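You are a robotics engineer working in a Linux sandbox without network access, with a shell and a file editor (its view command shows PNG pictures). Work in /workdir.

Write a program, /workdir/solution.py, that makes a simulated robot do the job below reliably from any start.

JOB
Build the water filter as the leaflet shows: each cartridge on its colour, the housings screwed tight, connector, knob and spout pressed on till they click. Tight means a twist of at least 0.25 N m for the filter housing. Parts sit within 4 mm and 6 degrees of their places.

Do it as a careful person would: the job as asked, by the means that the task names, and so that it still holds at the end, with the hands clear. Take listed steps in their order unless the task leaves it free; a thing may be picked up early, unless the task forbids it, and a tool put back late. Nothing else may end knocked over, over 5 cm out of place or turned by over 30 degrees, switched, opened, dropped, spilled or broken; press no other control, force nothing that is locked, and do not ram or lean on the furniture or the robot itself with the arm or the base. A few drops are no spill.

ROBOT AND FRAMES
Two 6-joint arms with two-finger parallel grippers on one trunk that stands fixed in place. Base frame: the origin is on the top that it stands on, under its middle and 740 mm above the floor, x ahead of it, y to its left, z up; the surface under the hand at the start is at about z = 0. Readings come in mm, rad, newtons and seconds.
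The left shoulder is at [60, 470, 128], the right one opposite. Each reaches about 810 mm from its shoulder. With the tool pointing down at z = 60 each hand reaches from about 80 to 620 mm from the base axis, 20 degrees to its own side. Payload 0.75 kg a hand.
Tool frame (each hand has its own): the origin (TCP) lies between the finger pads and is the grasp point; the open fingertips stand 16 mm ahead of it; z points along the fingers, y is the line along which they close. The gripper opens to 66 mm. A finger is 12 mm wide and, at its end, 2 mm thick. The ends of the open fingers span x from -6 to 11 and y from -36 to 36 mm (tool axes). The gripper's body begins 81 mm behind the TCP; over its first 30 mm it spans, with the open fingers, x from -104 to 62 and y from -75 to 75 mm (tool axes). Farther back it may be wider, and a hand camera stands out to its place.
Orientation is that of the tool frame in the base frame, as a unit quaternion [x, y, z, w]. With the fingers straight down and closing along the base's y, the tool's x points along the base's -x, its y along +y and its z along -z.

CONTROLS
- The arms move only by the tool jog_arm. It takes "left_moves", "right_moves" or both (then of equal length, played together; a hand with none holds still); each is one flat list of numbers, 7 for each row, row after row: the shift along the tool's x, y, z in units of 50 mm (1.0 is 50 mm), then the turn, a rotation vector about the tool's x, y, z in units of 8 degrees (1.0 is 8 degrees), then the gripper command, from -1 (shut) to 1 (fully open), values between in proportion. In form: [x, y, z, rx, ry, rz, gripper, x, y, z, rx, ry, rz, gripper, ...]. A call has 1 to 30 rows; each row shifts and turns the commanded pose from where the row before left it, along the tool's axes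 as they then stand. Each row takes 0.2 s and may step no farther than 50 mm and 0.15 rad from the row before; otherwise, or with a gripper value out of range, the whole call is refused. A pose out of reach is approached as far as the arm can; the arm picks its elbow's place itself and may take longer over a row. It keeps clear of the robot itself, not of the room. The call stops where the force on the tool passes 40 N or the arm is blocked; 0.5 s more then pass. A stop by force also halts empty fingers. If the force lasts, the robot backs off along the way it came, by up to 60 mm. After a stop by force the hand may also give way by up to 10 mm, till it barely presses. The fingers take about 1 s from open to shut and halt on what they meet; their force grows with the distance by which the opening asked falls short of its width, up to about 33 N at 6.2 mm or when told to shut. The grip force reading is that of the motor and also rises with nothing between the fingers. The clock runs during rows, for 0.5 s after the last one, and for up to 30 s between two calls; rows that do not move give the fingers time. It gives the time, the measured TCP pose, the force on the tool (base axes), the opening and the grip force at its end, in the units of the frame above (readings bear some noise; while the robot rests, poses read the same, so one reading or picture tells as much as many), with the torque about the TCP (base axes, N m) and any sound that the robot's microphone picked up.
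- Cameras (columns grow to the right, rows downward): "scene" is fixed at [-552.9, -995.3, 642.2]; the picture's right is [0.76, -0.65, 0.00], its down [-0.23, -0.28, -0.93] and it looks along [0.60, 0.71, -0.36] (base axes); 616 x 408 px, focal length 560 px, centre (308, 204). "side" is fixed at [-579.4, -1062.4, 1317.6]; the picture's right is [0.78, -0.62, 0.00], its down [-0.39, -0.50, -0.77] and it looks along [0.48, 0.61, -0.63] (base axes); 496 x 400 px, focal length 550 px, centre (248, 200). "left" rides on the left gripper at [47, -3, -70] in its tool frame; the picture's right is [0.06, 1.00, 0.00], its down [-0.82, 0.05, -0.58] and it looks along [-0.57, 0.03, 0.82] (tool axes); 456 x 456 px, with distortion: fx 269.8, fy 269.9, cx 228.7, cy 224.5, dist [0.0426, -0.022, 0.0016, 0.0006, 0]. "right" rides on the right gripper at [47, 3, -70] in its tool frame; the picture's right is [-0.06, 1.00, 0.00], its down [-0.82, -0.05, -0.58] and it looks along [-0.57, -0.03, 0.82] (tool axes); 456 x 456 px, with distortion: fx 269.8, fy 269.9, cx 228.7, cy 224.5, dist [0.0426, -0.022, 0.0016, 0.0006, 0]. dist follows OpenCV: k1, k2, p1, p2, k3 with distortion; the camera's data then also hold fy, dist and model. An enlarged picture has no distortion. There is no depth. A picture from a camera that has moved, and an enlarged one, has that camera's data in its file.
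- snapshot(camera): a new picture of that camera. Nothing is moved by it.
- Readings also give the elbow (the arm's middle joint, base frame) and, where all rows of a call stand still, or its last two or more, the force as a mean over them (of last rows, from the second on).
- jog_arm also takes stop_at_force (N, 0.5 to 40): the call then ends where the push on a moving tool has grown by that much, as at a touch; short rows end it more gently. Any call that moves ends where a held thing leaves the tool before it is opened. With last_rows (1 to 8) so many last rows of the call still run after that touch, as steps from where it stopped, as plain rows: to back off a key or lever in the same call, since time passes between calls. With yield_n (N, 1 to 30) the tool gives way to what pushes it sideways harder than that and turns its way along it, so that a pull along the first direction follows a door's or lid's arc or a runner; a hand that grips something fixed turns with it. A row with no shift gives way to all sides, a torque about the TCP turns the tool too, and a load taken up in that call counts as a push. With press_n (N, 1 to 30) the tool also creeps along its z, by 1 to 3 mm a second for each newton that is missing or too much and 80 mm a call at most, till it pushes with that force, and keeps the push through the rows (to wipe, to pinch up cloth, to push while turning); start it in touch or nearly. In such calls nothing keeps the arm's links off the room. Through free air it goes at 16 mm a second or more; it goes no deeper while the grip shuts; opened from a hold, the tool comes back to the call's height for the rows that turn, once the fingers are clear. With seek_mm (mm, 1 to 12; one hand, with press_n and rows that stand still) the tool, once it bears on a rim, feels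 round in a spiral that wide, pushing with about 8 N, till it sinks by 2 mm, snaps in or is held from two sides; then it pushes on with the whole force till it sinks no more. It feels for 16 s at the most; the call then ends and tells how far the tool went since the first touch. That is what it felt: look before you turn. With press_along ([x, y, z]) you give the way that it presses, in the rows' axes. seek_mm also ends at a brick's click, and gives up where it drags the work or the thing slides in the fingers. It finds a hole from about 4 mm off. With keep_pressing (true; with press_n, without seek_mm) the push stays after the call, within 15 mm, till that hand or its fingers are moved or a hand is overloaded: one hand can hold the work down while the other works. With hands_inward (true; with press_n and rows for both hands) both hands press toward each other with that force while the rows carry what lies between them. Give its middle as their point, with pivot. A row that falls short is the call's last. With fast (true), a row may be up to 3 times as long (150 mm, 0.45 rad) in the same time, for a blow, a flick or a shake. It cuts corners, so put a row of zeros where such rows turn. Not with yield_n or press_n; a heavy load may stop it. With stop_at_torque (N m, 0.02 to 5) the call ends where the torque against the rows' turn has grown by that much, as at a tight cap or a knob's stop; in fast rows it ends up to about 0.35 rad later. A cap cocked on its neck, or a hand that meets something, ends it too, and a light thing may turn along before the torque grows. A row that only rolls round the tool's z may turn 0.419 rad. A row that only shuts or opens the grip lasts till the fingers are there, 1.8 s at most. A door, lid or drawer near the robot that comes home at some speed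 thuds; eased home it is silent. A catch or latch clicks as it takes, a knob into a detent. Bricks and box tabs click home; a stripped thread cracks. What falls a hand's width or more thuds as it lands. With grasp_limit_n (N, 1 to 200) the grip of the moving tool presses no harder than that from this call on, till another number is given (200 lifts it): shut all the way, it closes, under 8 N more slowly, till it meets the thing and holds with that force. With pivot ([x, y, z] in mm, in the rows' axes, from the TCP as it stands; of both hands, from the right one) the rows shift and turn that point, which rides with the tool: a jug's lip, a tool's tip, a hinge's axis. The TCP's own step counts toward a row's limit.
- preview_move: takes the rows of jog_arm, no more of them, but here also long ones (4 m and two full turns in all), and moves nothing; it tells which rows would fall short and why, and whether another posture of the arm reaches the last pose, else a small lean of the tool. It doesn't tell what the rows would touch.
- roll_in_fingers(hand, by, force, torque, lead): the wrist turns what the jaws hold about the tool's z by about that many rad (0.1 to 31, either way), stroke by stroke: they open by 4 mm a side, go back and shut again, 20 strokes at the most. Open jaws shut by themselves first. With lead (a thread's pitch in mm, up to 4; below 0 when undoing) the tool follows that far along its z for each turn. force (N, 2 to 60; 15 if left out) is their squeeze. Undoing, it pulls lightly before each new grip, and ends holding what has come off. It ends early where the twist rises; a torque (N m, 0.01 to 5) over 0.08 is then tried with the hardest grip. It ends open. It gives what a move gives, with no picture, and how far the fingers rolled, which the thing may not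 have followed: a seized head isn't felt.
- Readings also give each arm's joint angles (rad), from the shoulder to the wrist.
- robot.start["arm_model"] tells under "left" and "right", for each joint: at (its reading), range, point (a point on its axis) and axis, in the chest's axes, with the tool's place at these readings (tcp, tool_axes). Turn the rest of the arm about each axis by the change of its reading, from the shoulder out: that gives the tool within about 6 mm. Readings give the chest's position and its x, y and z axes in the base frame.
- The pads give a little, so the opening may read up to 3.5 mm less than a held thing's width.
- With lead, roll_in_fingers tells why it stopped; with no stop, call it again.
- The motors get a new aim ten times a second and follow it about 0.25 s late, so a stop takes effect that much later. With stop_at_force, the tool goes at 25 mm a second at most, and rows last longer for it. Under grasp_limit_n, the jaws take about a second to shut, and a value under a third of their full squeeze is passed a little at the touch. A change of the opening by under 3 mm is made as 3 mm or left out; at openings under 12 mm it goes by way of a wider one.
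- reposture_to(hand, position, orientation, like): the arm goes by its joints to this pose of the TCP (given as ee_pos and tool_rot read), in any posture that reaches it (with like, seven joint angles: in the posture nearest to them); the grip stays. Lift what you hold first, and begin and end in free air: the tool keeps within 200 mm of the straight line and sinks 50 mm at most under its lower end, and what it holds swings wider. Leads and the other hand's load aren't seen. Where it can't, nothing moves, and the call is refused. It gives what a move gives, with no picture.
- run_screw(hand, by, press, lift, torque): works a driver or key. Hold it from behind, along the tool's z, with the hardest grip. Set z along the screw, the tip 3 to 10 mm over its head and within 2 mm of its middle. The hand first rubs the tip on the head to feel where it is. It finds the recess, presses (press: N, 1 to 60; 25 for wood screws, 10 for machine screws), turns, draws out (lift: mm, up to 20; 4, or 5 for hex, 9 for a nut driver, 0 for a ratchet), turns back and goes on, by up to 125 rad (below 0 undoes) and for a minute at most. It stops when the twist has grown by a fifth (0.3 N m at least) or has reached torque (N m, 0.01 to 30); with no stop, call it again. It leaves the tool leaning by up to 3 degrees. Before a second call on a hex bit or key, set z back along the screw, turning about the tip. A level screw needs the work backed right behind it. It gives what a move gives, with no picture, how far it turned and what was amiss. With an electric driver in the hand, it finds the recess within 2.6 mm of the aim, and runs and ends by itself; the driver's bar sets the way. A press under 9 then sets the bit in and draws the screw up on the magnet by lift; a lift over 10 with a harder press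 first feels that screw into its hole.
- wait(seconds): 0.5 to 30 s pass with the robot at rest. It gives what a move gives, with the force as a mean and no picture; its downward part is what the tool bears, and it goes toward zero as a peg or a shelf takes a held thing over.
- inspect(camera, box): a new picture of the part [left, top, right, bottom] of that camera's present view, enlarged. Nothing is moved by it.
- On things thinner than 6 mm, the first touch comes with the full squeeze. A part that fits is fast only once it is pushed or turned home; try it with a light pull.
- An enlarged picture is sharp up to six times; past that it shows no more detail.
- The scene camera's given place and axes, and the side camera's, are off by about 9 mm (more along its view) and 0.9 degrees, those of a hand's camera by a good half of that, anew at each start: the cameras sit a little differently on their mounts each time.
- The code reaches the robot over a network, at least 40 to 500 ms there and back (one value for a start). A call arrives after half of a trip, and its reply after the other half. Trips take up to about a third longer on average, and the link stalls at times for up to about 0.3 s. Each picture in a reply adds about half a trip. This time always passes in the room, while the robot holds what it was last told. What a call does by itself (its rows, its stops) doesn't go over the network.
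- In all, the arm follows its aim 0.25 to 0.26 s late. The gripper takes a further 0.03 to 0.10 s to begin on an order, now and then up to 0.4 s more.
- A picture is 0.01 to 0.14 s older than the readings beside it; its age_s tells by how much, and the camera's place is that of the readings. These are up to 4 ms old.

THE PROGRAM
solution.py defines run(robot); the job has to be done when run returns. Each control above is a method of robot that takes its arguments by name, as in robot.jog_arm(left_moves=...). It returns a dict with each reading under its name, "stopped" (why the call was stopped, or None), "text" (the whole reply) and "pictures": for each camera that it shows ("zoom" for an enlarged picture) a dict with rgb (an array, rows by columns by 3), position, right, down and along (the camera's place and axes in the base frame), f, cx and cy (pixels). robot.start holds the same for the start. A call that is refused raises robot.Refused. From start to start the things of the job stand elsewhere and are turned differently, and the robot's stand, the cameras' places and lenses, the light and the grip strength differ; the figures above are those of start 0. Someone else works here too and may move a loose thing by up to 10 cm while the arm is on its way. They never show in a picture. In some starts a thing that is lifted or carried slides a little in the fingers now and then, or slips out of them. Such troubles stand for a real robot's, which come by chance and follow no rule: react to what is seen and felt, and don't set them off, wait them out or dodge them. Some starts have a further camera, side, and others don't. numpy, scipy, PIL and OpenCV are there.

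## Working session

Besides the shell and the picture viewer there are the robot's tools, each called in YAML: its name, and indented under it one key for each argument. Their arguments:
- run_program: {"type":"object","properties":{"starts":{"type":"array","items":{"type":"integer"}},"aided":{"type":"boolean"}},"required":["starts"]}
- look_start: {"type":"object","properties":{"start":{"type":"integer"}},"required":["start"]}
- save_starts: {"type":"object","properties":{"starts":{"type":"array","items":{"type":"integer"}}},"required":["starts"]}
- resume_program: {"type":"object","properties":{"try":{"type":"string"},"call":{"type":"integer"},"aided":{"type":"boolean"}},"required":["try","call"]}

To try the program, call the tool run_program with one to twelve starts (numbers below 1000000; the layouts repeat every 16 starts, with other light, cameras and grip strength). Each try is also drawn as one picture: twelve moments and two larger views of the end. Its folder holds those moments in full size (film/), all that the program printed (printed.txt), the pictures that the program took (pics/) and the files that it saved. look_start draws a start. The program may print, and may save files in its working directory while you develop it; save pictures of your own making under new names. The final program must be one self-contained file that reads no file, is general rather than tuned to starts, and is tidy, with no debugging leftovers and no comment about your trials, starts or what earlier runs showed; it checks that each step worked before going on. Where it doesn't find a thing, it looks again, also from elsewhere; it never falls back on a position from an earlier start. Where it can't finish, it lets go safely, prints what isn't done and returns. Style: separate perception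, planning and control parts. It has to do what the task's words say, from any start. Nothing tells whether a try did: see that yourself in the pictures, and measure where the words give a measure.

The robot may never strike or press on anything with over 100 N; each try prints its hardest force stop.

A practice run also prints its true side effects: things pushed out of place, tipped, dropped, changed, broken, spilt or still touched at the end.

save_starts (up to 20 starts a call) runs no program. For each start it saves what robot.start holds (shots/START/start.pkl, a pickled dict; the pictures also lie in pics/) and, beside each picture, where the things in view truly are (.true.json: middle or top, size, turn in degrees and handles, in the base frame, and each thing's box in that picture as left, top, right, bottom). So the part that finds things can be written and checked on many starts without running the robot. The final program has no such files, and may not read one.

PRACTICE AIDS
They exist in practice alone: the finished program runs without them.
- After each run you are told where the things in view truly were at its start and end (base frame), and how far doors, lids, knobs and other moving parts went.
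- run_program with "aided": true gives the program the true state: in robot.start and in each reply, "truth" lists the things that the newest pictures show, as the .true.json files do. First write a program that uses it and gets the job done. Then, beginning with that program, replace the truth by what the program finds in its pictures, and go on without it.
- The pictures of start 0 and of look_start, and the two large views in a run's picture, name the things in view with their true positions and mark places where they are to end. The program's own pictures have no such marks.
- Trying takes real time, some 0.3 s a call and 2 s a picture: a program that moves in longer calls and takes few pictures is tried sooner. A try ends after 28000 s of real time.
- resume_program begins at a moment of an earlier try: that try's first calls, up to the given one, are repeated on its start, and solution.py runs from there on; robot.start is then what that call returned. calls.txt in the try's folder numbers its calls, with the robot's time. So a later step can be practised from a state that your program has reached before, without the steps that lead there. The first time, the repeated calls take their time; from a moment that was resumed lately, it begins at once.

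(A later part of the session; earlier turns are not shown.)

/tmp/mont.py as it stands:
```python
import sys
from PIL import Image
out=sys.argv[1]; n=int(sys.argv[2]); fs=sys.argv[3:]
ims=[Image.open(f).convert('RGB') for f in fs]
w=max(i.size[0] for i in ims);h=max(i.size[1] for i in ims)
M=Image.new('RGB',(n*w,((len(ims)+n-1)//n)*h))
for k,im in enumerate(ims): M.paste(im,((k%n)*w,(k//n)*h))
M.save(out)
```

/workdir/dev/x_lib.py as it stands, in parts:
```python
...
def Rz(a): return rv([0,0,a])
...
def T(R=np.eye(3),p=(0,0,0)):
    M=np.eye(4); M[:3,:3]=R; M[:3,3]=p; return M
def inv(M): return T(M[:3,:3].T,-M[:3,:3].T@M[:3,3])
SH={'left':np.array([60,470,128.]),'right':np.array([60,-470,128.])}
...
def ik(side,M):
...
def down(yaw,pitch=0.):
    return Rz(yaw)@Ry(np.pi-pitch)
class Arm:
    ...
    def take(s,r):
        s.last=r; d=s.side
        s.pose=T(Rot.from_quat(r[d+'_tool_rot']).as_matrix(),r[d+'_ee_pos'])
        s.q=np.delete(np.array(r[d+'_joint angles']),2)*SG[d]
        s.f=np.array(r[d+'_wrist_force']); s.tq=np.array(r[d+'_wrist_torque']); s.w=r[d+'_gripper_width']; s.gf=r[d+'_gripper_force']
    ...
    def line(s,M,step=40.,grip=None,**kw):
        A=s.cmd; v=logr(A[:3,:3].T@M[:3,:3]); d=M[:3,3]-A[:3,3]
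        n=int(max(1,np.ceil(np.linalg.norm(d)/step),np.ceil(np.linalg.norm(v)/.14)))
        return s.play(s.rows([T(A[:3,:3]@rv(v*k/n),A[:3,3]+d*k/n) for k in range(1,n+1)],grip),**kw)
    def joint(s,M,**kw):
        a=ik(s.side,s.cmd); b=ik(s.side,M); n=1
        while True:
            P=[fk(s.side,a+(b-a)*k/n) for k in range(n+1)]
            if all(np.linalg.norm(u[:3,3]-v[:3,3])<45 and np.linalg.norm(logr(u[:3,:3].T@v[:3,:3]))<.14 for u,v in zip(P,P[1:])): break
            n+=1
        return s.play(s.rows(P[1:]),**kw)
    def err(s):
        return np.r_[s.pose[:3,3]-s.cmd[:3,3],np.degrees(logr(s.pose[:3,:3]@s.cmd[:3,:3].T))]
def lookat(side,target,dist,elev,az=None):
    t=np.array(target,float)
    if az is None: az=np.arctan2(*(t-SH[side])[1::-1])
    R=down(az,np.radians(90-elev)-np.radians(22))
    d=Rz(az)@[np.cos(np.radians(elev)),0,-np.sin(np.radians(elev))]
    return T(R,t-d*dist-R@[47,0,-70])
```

View /tmp/m.png

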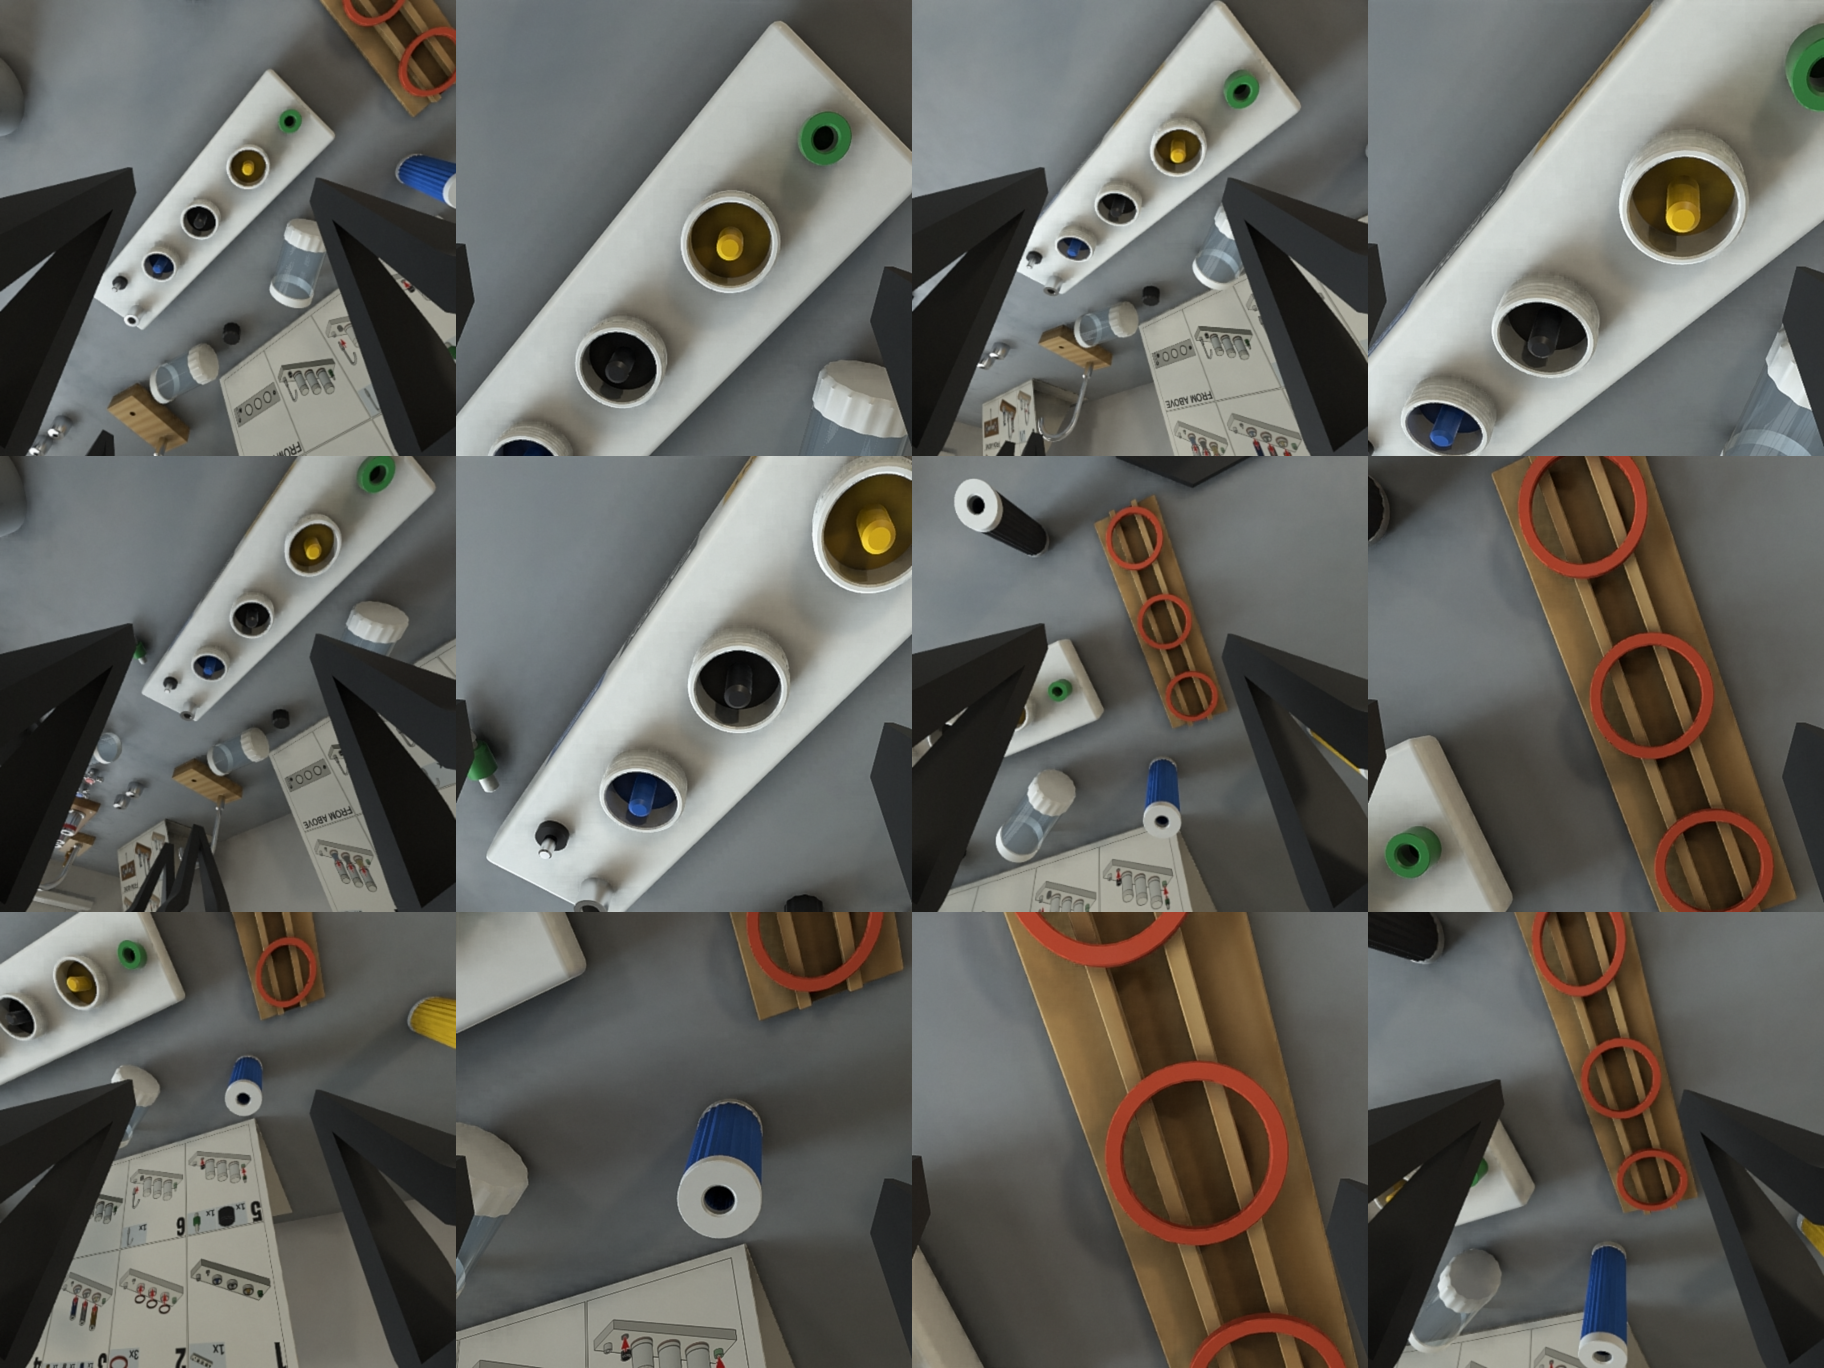

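```bash
cd /workdir/dev && cat >> x_lib.py <<'E'
def cam_of(side,pose):
    s=1 if side=='left' else -1
    along=np.array([-0.575,0.0335*s,0.8175]); right=np.array([0.0585*s,0.9983,0.0]); 
    along/=np.linalg.norm(along); right-=along*(right@along); right/=np.linalg.norm(right)
    return pose@T(np.c_[right,np.cross(along,right),along],[47,-3*s,-70])
def zoom_at(robot,arm,pt,size):
    c=inv(cam_of(arm.side,arm.pose))@np.r_[pt,1]; u=228.7+270*c[0]/c[2]; v=224.5+270*c[1]/c[2]; h=max(38,size/2*270/c[2])
    u=np.clip(u,h,456-h); v=np.clip(v,h,456-h)
    return robot.inspect(camera=arm.side,box=[int(u-h),int(v-h),int(u+h),int(v+h)])
E
cat > e2.py <<'E'
def run(robot):
    L=Arm(robot,'left'); R=Arm(robot,'right')
    L.joint(T(down(0),[300,400,280]))
    for tgt,dist,el,sz in (((295,-110,45),190,85,110),((295,-110,45),200,40,110),((209,-84,10),170,80,80),((457,-64,10),200,70,70),((504,-369,85),300,35,220),((483,-333,25),300,70,200),((233,-371,28),220,85,140),((590,-100,110),260,35,140),((590,0,110),260,35,140)):
        M=lookat('right',tgt,dist,el); print(ik('right',M))
        R.line(T(R.cmd[:3,:3],R.cmd[:3,3]+[0,0,60]))
        R.joint(T(M[:3,:3],M[:3,3]+[0,0,60])); R.line(M); print(R.pose[:3,3],R.err(),R.last['t'])
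        r=robot.snapshot(camera='right')
        zoom_at(robot,R,tgt,sz)
E
cat x_lib.py e2.py > ../solution.py
```

```text
(no output)
```

run_program:
  starts: [3]

```text
start 3: the program crashed; ended at 18 s after 17 calls; force stops 0; side effects: none; picture: runs/005_start3/film.png
truly, at the start (base frame, mm): filter base middle [295.0, 50.0, 29.0], turned -90.0 degrees; sealing ring middle [184.0, 354.0, 17.0], turned -93.0 degrees; sediment cartridge middle [458.0, 473.0, 48.0], turned 139.0 degrees; sealing ring middle [274.0, 350.0, 17.0], turned -93.0 degrees; carbon cartridge middle [131.0, 250.0, 48.0], turned 101.0 degrees; sealing ring middle [364.0, 345.0, 17.0], turned -93.0 degrees; mineral cartridge middle [446.0, 275.0, 48.0], turned 49.0 degrees; filter housing middle [233.0, -371.0, 28.0], turned -117.0 degrees; filter housing middle [446.0, -166.0, 28.0], turned 78.0 degrees; filter housing middle [430.0, 106.0, 28.0], turned 121.0 degrees; hose connector middle [209.0, -84.0, 10.0], turned 137.0 degrees; flow knob middle [457.0, -64.0, 11.0], turned -126.0 degrees; filter spout middle [504.0, -369.0, 85.0], turned -41.0 degrees; ribbed board middle [274.0, 350.0, 7.0], turned -93.0 degrees; filter leaflet middle [609.0, 50.0, 133.0], turned -90.0 degrees; spout holder middle [483.0, -333.0, 13.0], turned -101.0 degrees
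truly, at the end (base frame, mm): filter base middle [295.0, 50.0, 29.0], turned -90.0 degrees; sealing ring middle [184.0, 354.0, 17.0], turned -93.0 degrees; sediment cartridge middle [458.0, 473.0, 48.0], turned 139.0 degrees; sealing ring middle [274.0, 350.0, 17.0], turned -93.0 degrees; carbon cartridge middle [131.0, 250.0, 48.0], turned 101.0 degrees; sealing ring middle [364.0, 345.0, 17.0], turned -93.0 degrees; mineral cartridge middle [446.0, 275.0, 48.0], turned 49.0 degrees; filter housing middle [233.0, -371.0, 28.0], turned -117.0 degrees; filter housing middle [446.0, -166.0, 28.0], turned 78.0 degrees; filter housing middle [430.0, 106.0, 28.0], turned 121.0 degrees; hose connector middle [209.0, -84.0, 10.0], turned 137.0 degrees; flow knob middle [457.0, -64.0, 11.0], turned -126.0 degrees; filter spout middle [504.0, -369.0, 85.0], turned -41.0 degrees; ribbed board middle [274.0, 350.0, 7.0], turned -93.0 degrees; spout holder middle [483.0, -333.0, 13.0], turned -101.0 degrees; filter leaflet middle [609.0, 50.0, 133.0], turned -90.0 degrees
[0.992 0.503 1.127 0.    1.809 0.   ]
[ 301.5 -103.7  149.6] [ 2.17  -0.333 -3.994 -0.595  0.3   -0.558] 6.5
[ 0.992 -0.249  2.243 -0.     0.659  0.   ]
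[ 252.9 -174.8  139.9] [ 1.     1.225  6.084  0.591 -0.669  0.07 ] 11.4
[1.202 0.394 1.473 0.    1.484 0.   ]
[209.8 -81.9 104.3] [ 0.116  0.328  5.125  0.574 -0.6    0.09 ] 16.5
[ 0.797  0.772  0.717 -0.     1.687 -0.   ]
Traceback (most recent call last):
  File "solution.py", line 86, in run
    R.joint(T(M[:3,:3],M[:3,3]+[0,0,60])); R.line(M); print(R.pose[:3,3],R.err(),R.last['t'])
    ~~~~~~~^^^^^^^^^^^^^^^^^^^^^^^^^^^^^^
  File "solution.py", line 59, in joint
    P=[fk(s.side,a+(b-a)*k/n) for k in range(n+1)]
                    ~^~
TypeError: unsupported operand type(s) for -: 'NoneType' and 'float'
```

```bash
cd /workdir; python3 /tmp/mont.py /tmp/m.png 3 runs/005_start3/pics/*zoom.png
```

```text
(no output)
```

View /tmp/m.png

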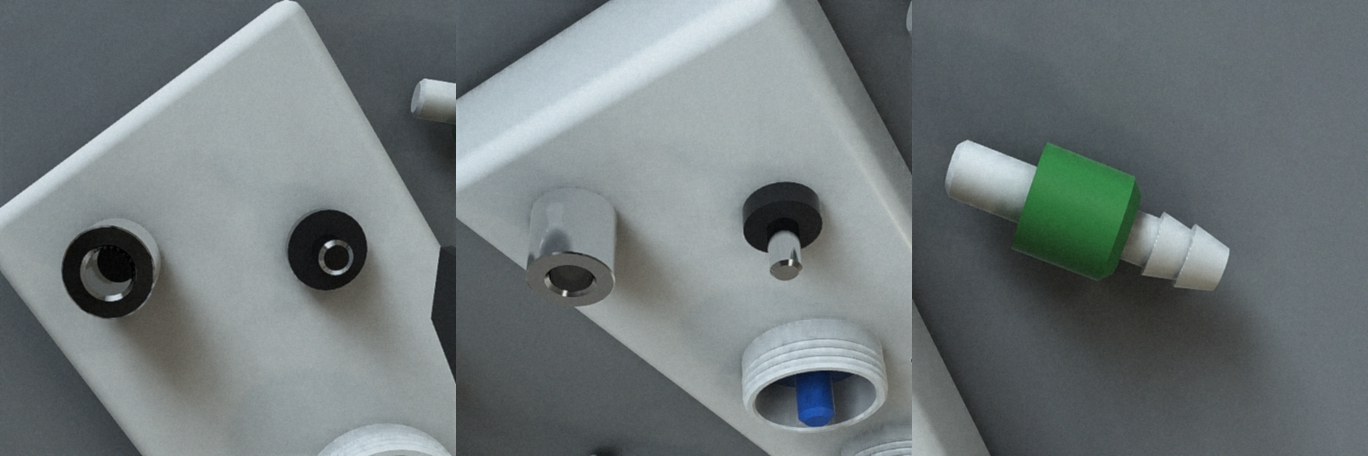

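```bash
cd /workdir/dev && cat > e2.py <<'E'
def run(robot):
    L=Arm(robot,'left'); R=Arm(robot,'right')
    L.joint(T(down(0),[300,400,280]))
    for tgt,dist,el,sz,az in (((457,-64,10),240,50,70,None),((504,-369,85),300,30,220,None),((483,-333,25),300,55,200,None),((233,-371,28),220,85,140,None),((233,-371,28),250,70,140,None),((446,-166,28),250,50,140,None),((590,-110,100),260,38,140,.3),((570,0,70),260,38,140,.3),((570,100,70),330,38,140,.5)):
        M=lookat('right',tgt,dist,el,az); print(ik('right',M))
        if ik('right',M) is None: continue
        R.joint(M); print(R.pose[:3,3],R.err(),R.last['t'])
        r=robot.snapshot(camera='right')
        zoom_at(robot,R,tgt,sz)
E
cat x_lib.py e2.py > ../solution.py
```

```text
(no output)
```

run_program:
  starts: [3]

```text
start 3: the program ran to its end; ended at 23 s after 28 calls; force stops 0; side effects: none; picture: runs/006_start3/film.png
truly, at the start (base frame, mm): filter base middle [295.0, 50.0, 29.0], turned -90.0 degrees; sealing ring middle [184.0, 354.0, 17.0], turned -93.0 degrees; sediment cartridge middle [458.0, 473.0, 48.0], turned 139.0 degrees; sealing ring middle [274.0, 350.0, 17.0], turned -93.0 degrees; carbon cartridge middle [131.0, 250.0, 48.0], turned 101.0 degrees; sealing ring middle [364.0, 345.0, 17.0], turned -93.0 degrees; mineral cartridge middle [446.0, 275.0, 48.0], turned 49.0 degrees; filter housing middle [233.0, -371.0, 28.0], turned -117.0 degrees; filter housing middle [446.0, -166.0, 28.0], turned 78.0 degrees; filter housing middle [430.0, 106.0, 28.0], turned 121.0 degrees; hose connector middle [209.0, -84.0, 10.0], turned 137.0 degrees; flow knob middle [457.0, -64.0, 11.0], turned -126.0 degrees; filter spout middle [504.0, -369.0, 85.0],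 turned -41.0 degrees; ribbed board middle [274.0, 350.0, 7.0], turned -93.0 degrees; filter leaflet middle [609.0, 50.0, 133.0], turned -90.0 degrees; spout holder middle [483.0, -333.0, 13.0], turned -101.0 degrees
truly, at the end (base frame, mm): filter base middle [295.0, 50.0, 29.0], turned -90.0 degrees; sealing ring middle [184.0, 354.0, 17.0], turned -93.0 degrees; sediment cartridge middle [458.0, 473.0, 48.0], turned 139.0 degrees; sealing ring middle [274.0, 350.0, 17.0], turned -93.0 degrees; carbon cartridge middle [131.0, 250.0, 48.0], turned 101.0 degrees; sealing ring middle [364.0, 345.0, 17.0], turned -93.0 degrees; mineral cartridge middle [446.0, 275.0, 48.0], turned 49.0 degrees; filter housing middle [233.0, -371.0, 28.0], turned -117.0 degrees; filter housing middle [446.0, -166.0, 28.0], turned 78.0 degrees; filter housing middle [430.0, 106.0, 28.0], turned 121.0 degrees; hose connector middle [209.0, -84.0, 10.0], turned 137.0 degrees; flow knob middle [457.0, -64.0, 11.0], turned -126.0 degrees; filter spout middle [504.0, -369.0, 85.0], turned -41.0 degrees; filter leaflet middle [609.0, 50.0, 133.0], turned -90.0 degrees; ribbed board middle [274.0, 350.0, 7.0], turned -93.0 degrees; spout holder middle [483.0, -333.0, 13.0], turned -101.0 degrees
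[ 0.797  0.234  1.587 -0.     1.006  0.   ]
[ 394.6 -126.3  136.2] [-0.919  0.575 -5.601 -0.335  0.65  -0.152] 4.0
[ 0.224 -0.692  2.366  0.     0.805 -0.   ]
[ 328.8 -409.3  209. ] [-0.001 -0.446  0.225  0.63   0.399  0.04 ] 7.3
[ 0.313 -0.228  1.885 -0.     1.257 -0.   ]
[ 374.3 -369.4  210.7] [-3.547 -2.343 -2.412  0.73   0.089 -0.02 ] 9.5
[ 0.52  -0.286  2.11   0.     1.614  0.   ]
[ 241.4 -365.6  165.5] [ 3.795  2.765 -0.98   0.892 -0.352 -0.254] 11.9
[ 0.52  -0.651  2.261  0.     1.566  0.   ]
[ 198.2 -389.4  191.1] [ 0.765  1.952 -0.226  0.661 -0.047 -0.134] 13.7
[ 0.667 -0.05   1.868  0.     1.01  -0.   ]
[ 370.4 -225.8  168.6] [-1.465 -1.414  1.139  0.105  0.388 -0.128] 16.4
[ 0.754  0.233  1.372 -0.253  1.072  0.523]
[ 465.7 -151.   220.9] [-0.89  -2.825 -2.05   0.414  0.528  0.091] 18.6
[ 0.944  0.502  1.056 -0.332  1.171  0.71 ]
[443.3 -37.8 195.4] [-3.29   0.375  2.45   0.225  0.246  0.507] 20.6
[ 1.03   0.571  0.796 -0.264  1.321  0.536]
[404.6  10.8 237.6] [-3.626 -0.823  1.553 -0.106 -0.05  -0.031] 22.4
```

```bash
cd /workdir; python3 /tmp/mont.py /tmp/m.png 3 runs/006_start3/pics/*zoom.png
```

```text
(no output)
```

View /tmp/m.png

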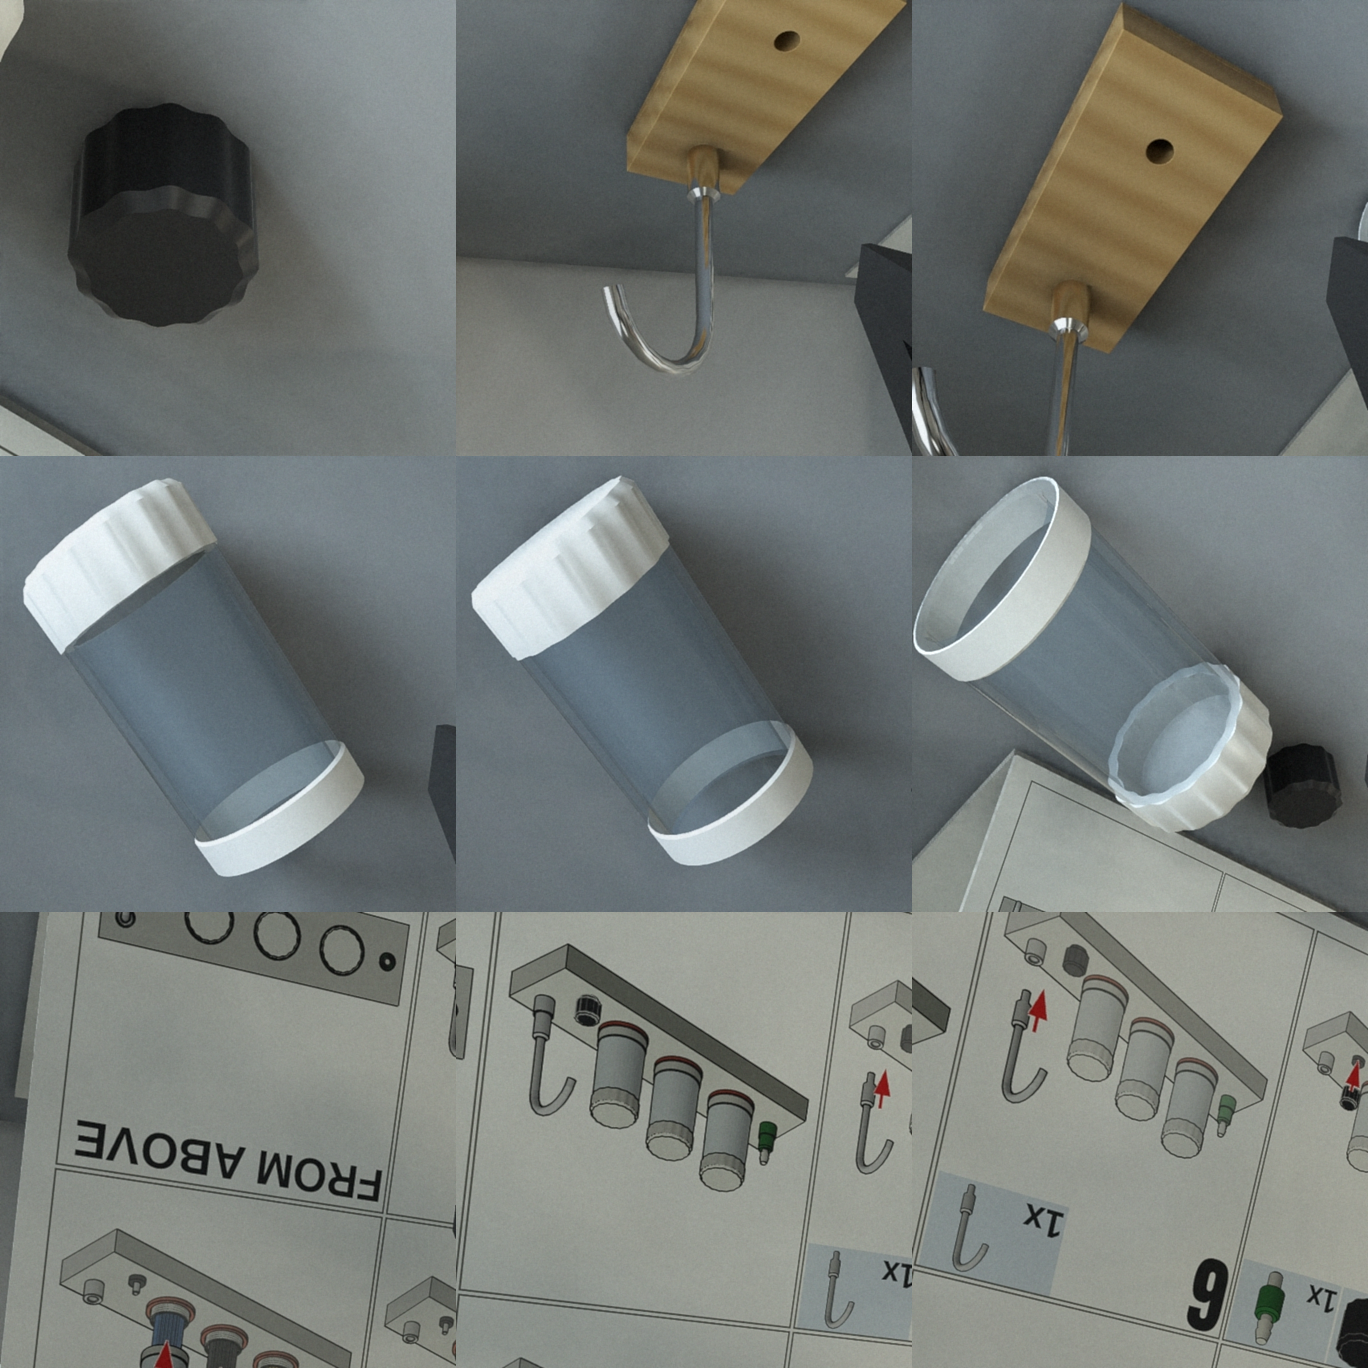

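```bash
cd /workdir/dev && cat >> x_lib.py <<'E'
LOG=[]
def shot(robot,arm,box=None,tag=''):
    r=robot.snapshot(camera=arm.side) if box is None else robot.inspect(camera=arm.side,box=box)
    p=list(r['pictures'].values())[0]
    LOG.append(dict(side=arm.side,q=arm.q.copy(),pose=arm.pose.copy(),cmd=arm.cmd.copy(),w=arm.w,f=arm.f.copy(),pic=p,tag=tag))
    return p
def dump(robot):
    pickle.dump(dict(log=LOG,truth=robot.start.get('truth')),open('log.pkl','wb'))
def truth(robot,name):
    return [t for t in robot.start['truth'] if t['name']==name]
E
cat > e3.py <<'E'
def run(robot):
    L=Arm(robot,'left'); R=Arm(robot,'right')
    b=truth(robot,'filter base')[0]; B=T(Rz(np.radians(b['yaw'])),b['centre'][:2]+[0])
    rng=np.random.default_rng(int(b['centre'][0]))
    L.joint(T(down(0),[300,470,280]))
    R.joint(lookat('right',(590,-110,70),260,38,.3)); zoom_at(robot,R,(575,-115,55),110)
    for arm in (R,L):
        n=0
        for k in range(5000):
            tgt=(B@[rng.uniform(-80,80),0,40,1])[:3]
            az=np.arctan2(*(tgt-SH[arm.side])[1::-1])+rng.uniform(-.6,.6)
            M=lookat(arm.side,tgt,rng.uniform(190,330),rng.uniform(35,95),az)
            roll=rng.choice([0,0,1.2,-1.2,2.5,-2.5])
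            if roll:
                M=T(down(az+roll),tgt+[0,0,rng.uniform(110,200)])
            q=ik(arm.side,M)
            if q is None or q[1]>1.1 or q[2]<.45 or q[2]>2.7 or not .4<q[4]<2.1 or abs(q[5])>2.9 or M[2,3]<140 or M[0,3]<150 or M[0,3]>400: continue
            arm.joint(M); arm.take(robot.wait(seconds=.5)); shot(robot,arm); n+=1
            if n==22: break
        arm.joint(T(down(0),[300,SH[arm.side][1],280]))
    dump(robot)
E
cat x_lib.py e3.py > ../solution.py
```

```text
(no output)
```

run_program:
  starts: [3,19,6]
  aided: true

```text
start 3: the program ran to its end; ended at 214 s after 138 calls; force stops 0; side effects: none; picture: runs/007_start3/film.png
truly, at the start (base frame, mm): filter base middle [295.0, 50.0, 29.0], turned -90.0 degrees; sealing ring middle [184.0, 354.0, 17.0], turned -93.0 degrees; sediment cartridge middle [458.0, 473.0, 48.0], turned 139.0 degrees; sealing ring middle [274.0, 350.0, 17.0], turned -93.0 degrees; carbon cartridge middle [131.0, 250.0, 48.0], turned 101.0 degrees; sealing ring middle [364.0, 345.0, 17.0], turned -93.0 degrees; mineral cartridge middle [446.0, 275.0, 48.0], turned 49.0 degrees; filter housing middle [233.0, -371.0, 28.0], turned -117.0 degrees; filter housing middle [446.0, -166.0, 28.0], turned 78.0 degrees; filter housing middle [430.0, 106.0, 28.0], turned 121.0 degrees; hose connector middle [209.0, -84.0, 10.0], turned 137.0 degrees; flow knob middle [457.0, -64.0, 11.0], turned -126.0 degrees; filter spout middle [504.0, -369.0, 85.0], turned -41.0 degrees; ribbed board middle [274.0, 350.0, 7.0], turned -93.0 degrees; filter leaflet middle [609.0, 50.0, 133.0], turned -90.0 degrees; spout holder middle [483.0, -333.0, 13.0], turned -101.0 degrees
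truly, at the end (base frame, mm): filter base middle [295.0, 50.0, 29.0], turned -90.0 degrees; sealing ring middle [184.0, 354.0, 17.0], turned -93.0 degrees; sediment cartridge middle [458.0, 473.0, 48.0], turned 139.0 degrees; sealing ring middle [274.0, 350.0, 17.0], turned -93.0 degrees; carbon cartridge middle [131.0, 250.0, 48.0], turned 101.0 degrees; sealing ring middle [364.0, 345.0, 17.0], turned -93.0 degrees; mineral cartridge middle [446.0, 275.0, 48.0], turned 49.0 degrees; filter housing middle [233.0, -371.0, 28.0], turned -117.0 degrees; filter housing middle [446.0, -166.0, 28.0], turned 78.0 degrees; filter housing middle [430.0, 106.0, 28.0], turned 121.0 degrees; hose connector middle [209.0, -84.0, 10.0], turned 137.0 degrees; flow knob middle [457.0, -64.0, 11.0], turned -126.0 degrees; filter spout middle [504.0, -369.0, 85.0], turned -41.0 degrees; red cross handle middle [265.0, -505.0, 14.0], turned -70.0 degrees; valve shroud middle [370.0, -500.0, 14.0], turned -90.0 degrees; blue cross handle middle [265.0, -605.0, 14.0], turned -30.0 degrees

start 19: the program ran to its end; ended at 188 s after 138 calls; force stops 0; side effects: none; picture: runs/007_start19/film.png
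truly, at the start (base frame, mm): filter base middle [295.0, 50.0, 29.0], turned -90.0 degrees; sealing ring middle [184.0, 354.0, 17.0], turned -93.0 degrees; sediment cartridge middle [458.0, 473.0, 48.0], turned 139.0 degrees; sealing ring middle [274.0, 350.0, 17.0], turned -93.0 degrees; carbon cartridge middle [131.0, 250.0, 48.0], turned 101.0 degrees; sealing ring middle [364.0, 346.0, 17.0], turned -93.0 degrees; mineral cartridge middle [446.0, 275.0, 48.0], turned 49.0 degrees; filter housing middle [234.0, -370.0, 28.0], turned -117.0 degrees; filter housing middle [446.0, -166.0, 28.0], turned 78.0 degrees; filter housing middle [430.0, 106.0, 28.0], turned 121.0 degrees; hose connector middle [209.0, -84.0, 10.0], turned 138.0 degrees; flow knob middle [457.0, -64.0, 11.0], turned -126.0 degrees; filter spout middle [504.0, -368.0, 85.0], turned -41.0 degrees; ribbed board middle [274.0, 350.0, 7.0], turned -93.0 degrees; filter leaflet middle [609.0, 50.0, 133.0], turned -90.0 degrees; spout holder middle [483.0, -333.0, 13.0], turned -100.0 degrees
truly, at the end (base frame, mm): filter base middle [295.0, 50.0, 29.0], turned -90.0 degrees; sealing ring middle [184.0, 354.0, 17.0], turned -93.0 degrees; sediment cartridge middle [458.0, 473.0, 48.0], turned 139.0 degrees; sealing ring middle [274.0, 350.0, 17.0], turned -93.0 degrees; carbon cartridge middle [131.0, 250.0, 48.0], turned 101.0 degrees; sealing ring middle [364.0, 346.0, 17.0], turned -93.0 degrees; mineral cartridge middle [446.0, 275.0, 48.0], turned 49.0 degrees; filter housing middle [234.0, -370.0, 28.0], turned -117.0 degrees; filter housing middle [446.0, -166.0, 28.0], turned 78.0 degrees; filter housing middle [430.0, 106.0, 28.0], turned 121.0 degrees; hose connector middle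 [209.0, -84.0, 10.0], turned 138.0 degrees; flow knob middle [457.0, -64.0, 11.0], turned -126.0 degrees; filter spout middle [504.0, -368.0, 85.0], turned -41.0 degrees; red cross handle middle [265.0, -505.0, 14.0], turned -70.0 degrees; valve shroud middle [370.0, -500.0, 14.0], turned -90.0 degrees; blue cross handle middle [265.0, -605.0, 14.0], turned -30.0 degrees

start 6: the program ran to its end; ended at 227 s after 140 calls; force stops 0; side effects: none; picture: runs/007_start6/film.png
truly, at the start (base frame, mm): filter base middle [312.0, 49.0, 29.0], turned -94.0 degrees; sealing ring middle [269.0, 300.0, 17.0], turned -90.0 degrees; sediment cartridge middle [180.0, 370.0, 48.0], turned -119.0 degrees; sealing ring middle [359.0, 299.0, 17.0], turned -90.0 degrees; carbon cartridge middle [306.0, 398.0, 48.0], turned -52.0 degrees; sealing ring middle [449.0, 298.0, 17.0], turned -90.0 degrees; mineral cartridge middle [374.0, 435.0, 48.0], turned 59.0 degrees; filter housing middle [106.0, -252.0, 28.0], turned -17.0 degrees; filter housing middle [141.0, -47.0, 28.0], turned -105.0 degrees; filter housing middle [428.0, -298.0, 28.0], turned 29.0 degrees; hose connector middle [353.0, -232.0, 10.0], turned 2.0 degrees; flow knob middle [431.0, 37.0, 11.0], turned 101.0 degrees; filter spout middle [319.0, -308.0, 85.0], turned -35.0 degrees; ribbed board middle [359.0, 299.0, 7.0], turned -90.0 degrees; spout holder middle [295.0, -274.0, 13.0], turned -95.0 degrees; filter leaflet middle [606.0, 91.0, 133.0], turned -89.0 degrees
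truly, at the end (base frame, mm): filter base middle [312.0, 49.0, 29.0], turned -94.0 degrees; sealing ring middle [269.0, 300.0, 17.0], turned -90.0 degrees; sediment cartridge middle [180.0, 370.0, 48.0], turned -119.0 degrees; sealing ring middle [359.0, 299.0, 17.0], turned -90.0 degrees; carbon cartridge middle [306.0, 398.0, 48.0], turned -52.0 degrees; sealing ring middle [449.0, 298.0, 17.0], turned -90.0 degrees; mineral cartridge middle [374.0, 435.0, 48.0], turned 59.0 degrees; filter housing middle [106.0, -252.0, 28.0], turned -17.0 degrees; filter housing middle [141.0, -47.0, 28.0], turned -105.0 degrees; filter housing middle [428.0, -298.0, 28.0], turned 29.0 degrees; hose connector middle [353.0, -232.0, 10.0], turned 2.0 degrees; flow knob middle [431.0, 37.0, 11.0], turned 101.0 degrees; filter spout middle [319.0, -308.0, 85.0], turned -35.0 degrees; red cross handle middle [265.0, -505.0, 14.0], turned -70.0 degrees; valve shroud middle [370.0, -500.0, 14.0], turned -90.0 degrees; blue cross handle middle [265.0, -605.0, 14.0], turned -30.0 degrees
```

```bash
cd /workdir; ls runs; ls runs/007_start3; python3 /tmp/mont.py /tmp/m.png 3 runs/00[789]_*/pics/*zoom.png
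```

```text
002_start3
003_start7
004_start3
005_start3
006_start3
007_start19
007_start3
007_start6
calls.txt
film
film.png
log.pkl
pics
printed.txt
solution.py
```

View /tmp/m.png

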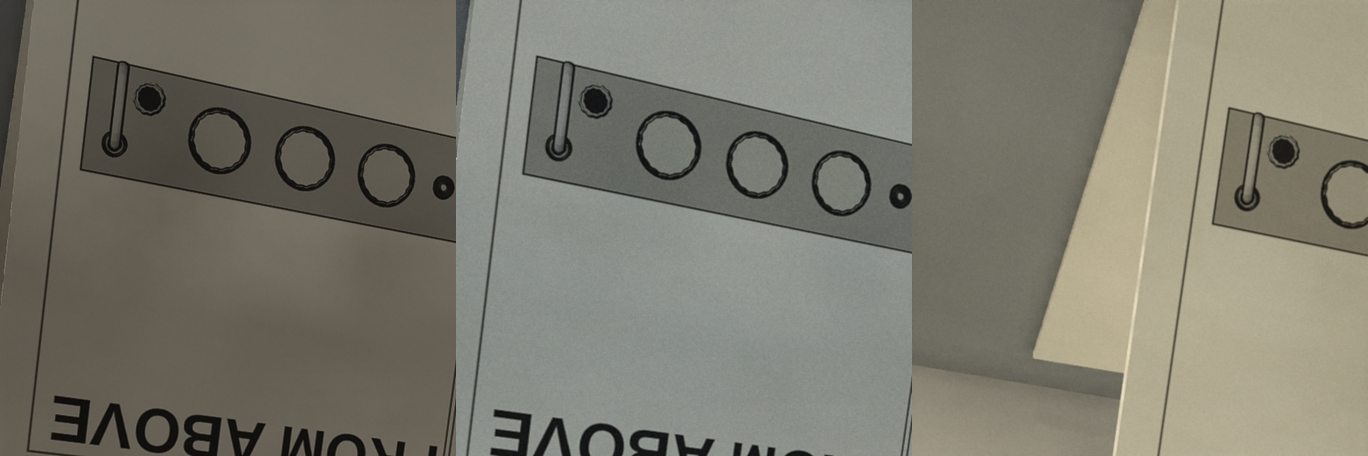

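```bash
cd /workdir/dev && cat > t_geo0.py <<'E'
exec(open('x_lib.py').read())
import sys
D=pickle.load(open('../runs/007_start3/log.pkl','rb'))
print(D['truth'][0])
def proj(p,X):
    R=np.array([p['right'],p['down'],p['along']]); c=(X-p['position'])@R.T; x=c[:,:2]/c[:,2:]
    k1,k2,p1,p2,_=p['dist']; r2=(x**2).sum(1,keepdims=True)
    xd=x*(1+k1*r2+k2*r2*r2)+np.c_[2*p1*x[:,0]*x[:,1]+p2*(r2[:,0]+2*x[:,0]**2),p1*(r2[:,0]+2*x[:,1]**2)+2*p2*x[:,0]*x[:,1]]
    return xd*[p['f'],p['fy']]+[p['cx'],p['cy']]
B=T(Rz(-np.pi/2),[295,50,0])
a=np.linspace(0,2*np.pi,40)
def circ(x,y,z,r): return np.c_[x+r*np.cos(a),y+r*np.sin(a),0*a+z]
C=[circ(x,0,46,24) for x in(-105,-25,55)]+[circ(-160,0,46,11),circ(160,25,46,10),circ(130,-25,34,9),np.array([[-190,-50,30],[190,-50,30],[190,50,30],[-190,50,30],[-190,-50,30]])]
ims=[]
for l in D['log'][::4][:12]:
    p=l['pic']; im=p['rgb'].copy()
    for c in C:
        u=proj(p,c@B[:3,:3].T+B[:3,3]); cv2.polylines(im,[np.int32(u*16)],False,(255,0,255),1,cv2.LINE_AA,4)
    ims.append(im)
    Cm=inv(l['pose'])@T(np.c_[p['right'],p['down'],p['along']],p['position']); 
    if len(ims) in(1,2,8,9): print(l['side'],np.round(Cm,4))
ims+= [0*ims[0]]*(12-len(ims))
cv2.imwrite('/tmp/m.png',np.vstack([np.hstack(ims[i:i+4]) for i in(0,4,8)])[...,::-1])
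E
python3 t_geo0.py
```

```text
{'name': 'filter base', 'centre': [295.0, 50.0, 29.0], 'size': [380.0, 100.0, 58.0], 'yaw': -90.0, 'tilt': 0, 'foot_top_z': [0.0, 58.0]}
right [[ -0.059  -0.816  -0.575  47.224]
 [  0.998  -0.048  -0.034   2.735]
 [  0.     -0.576   0.817 -69.348]
 [  0.      0.      0.      1.   ]]
right [[ -0.06   -0.817  -0.573  47.377]
 [  0.998  -0.049  -0.035   2.921]
 [ -0.     -0.574   0.819 -69.59 ]
 [  0.      0.      0.      1.   ]]
left [[  0.06   -0.816  -0.575  46.948]
 [  0.998   0.049   0.034  -3.031]
 [  0.001  -0.576   0.817 -70.507]
 [  0.      0.      0.      1.   ]]
left [[  0.059  -0.817  -0.574  47.338]
 [  0.998   0.049   0.034  -2.236]
 [  0.     -0.575   0.818 -70.73 ]
 [  0.      0.      0.      1.   ]]
```

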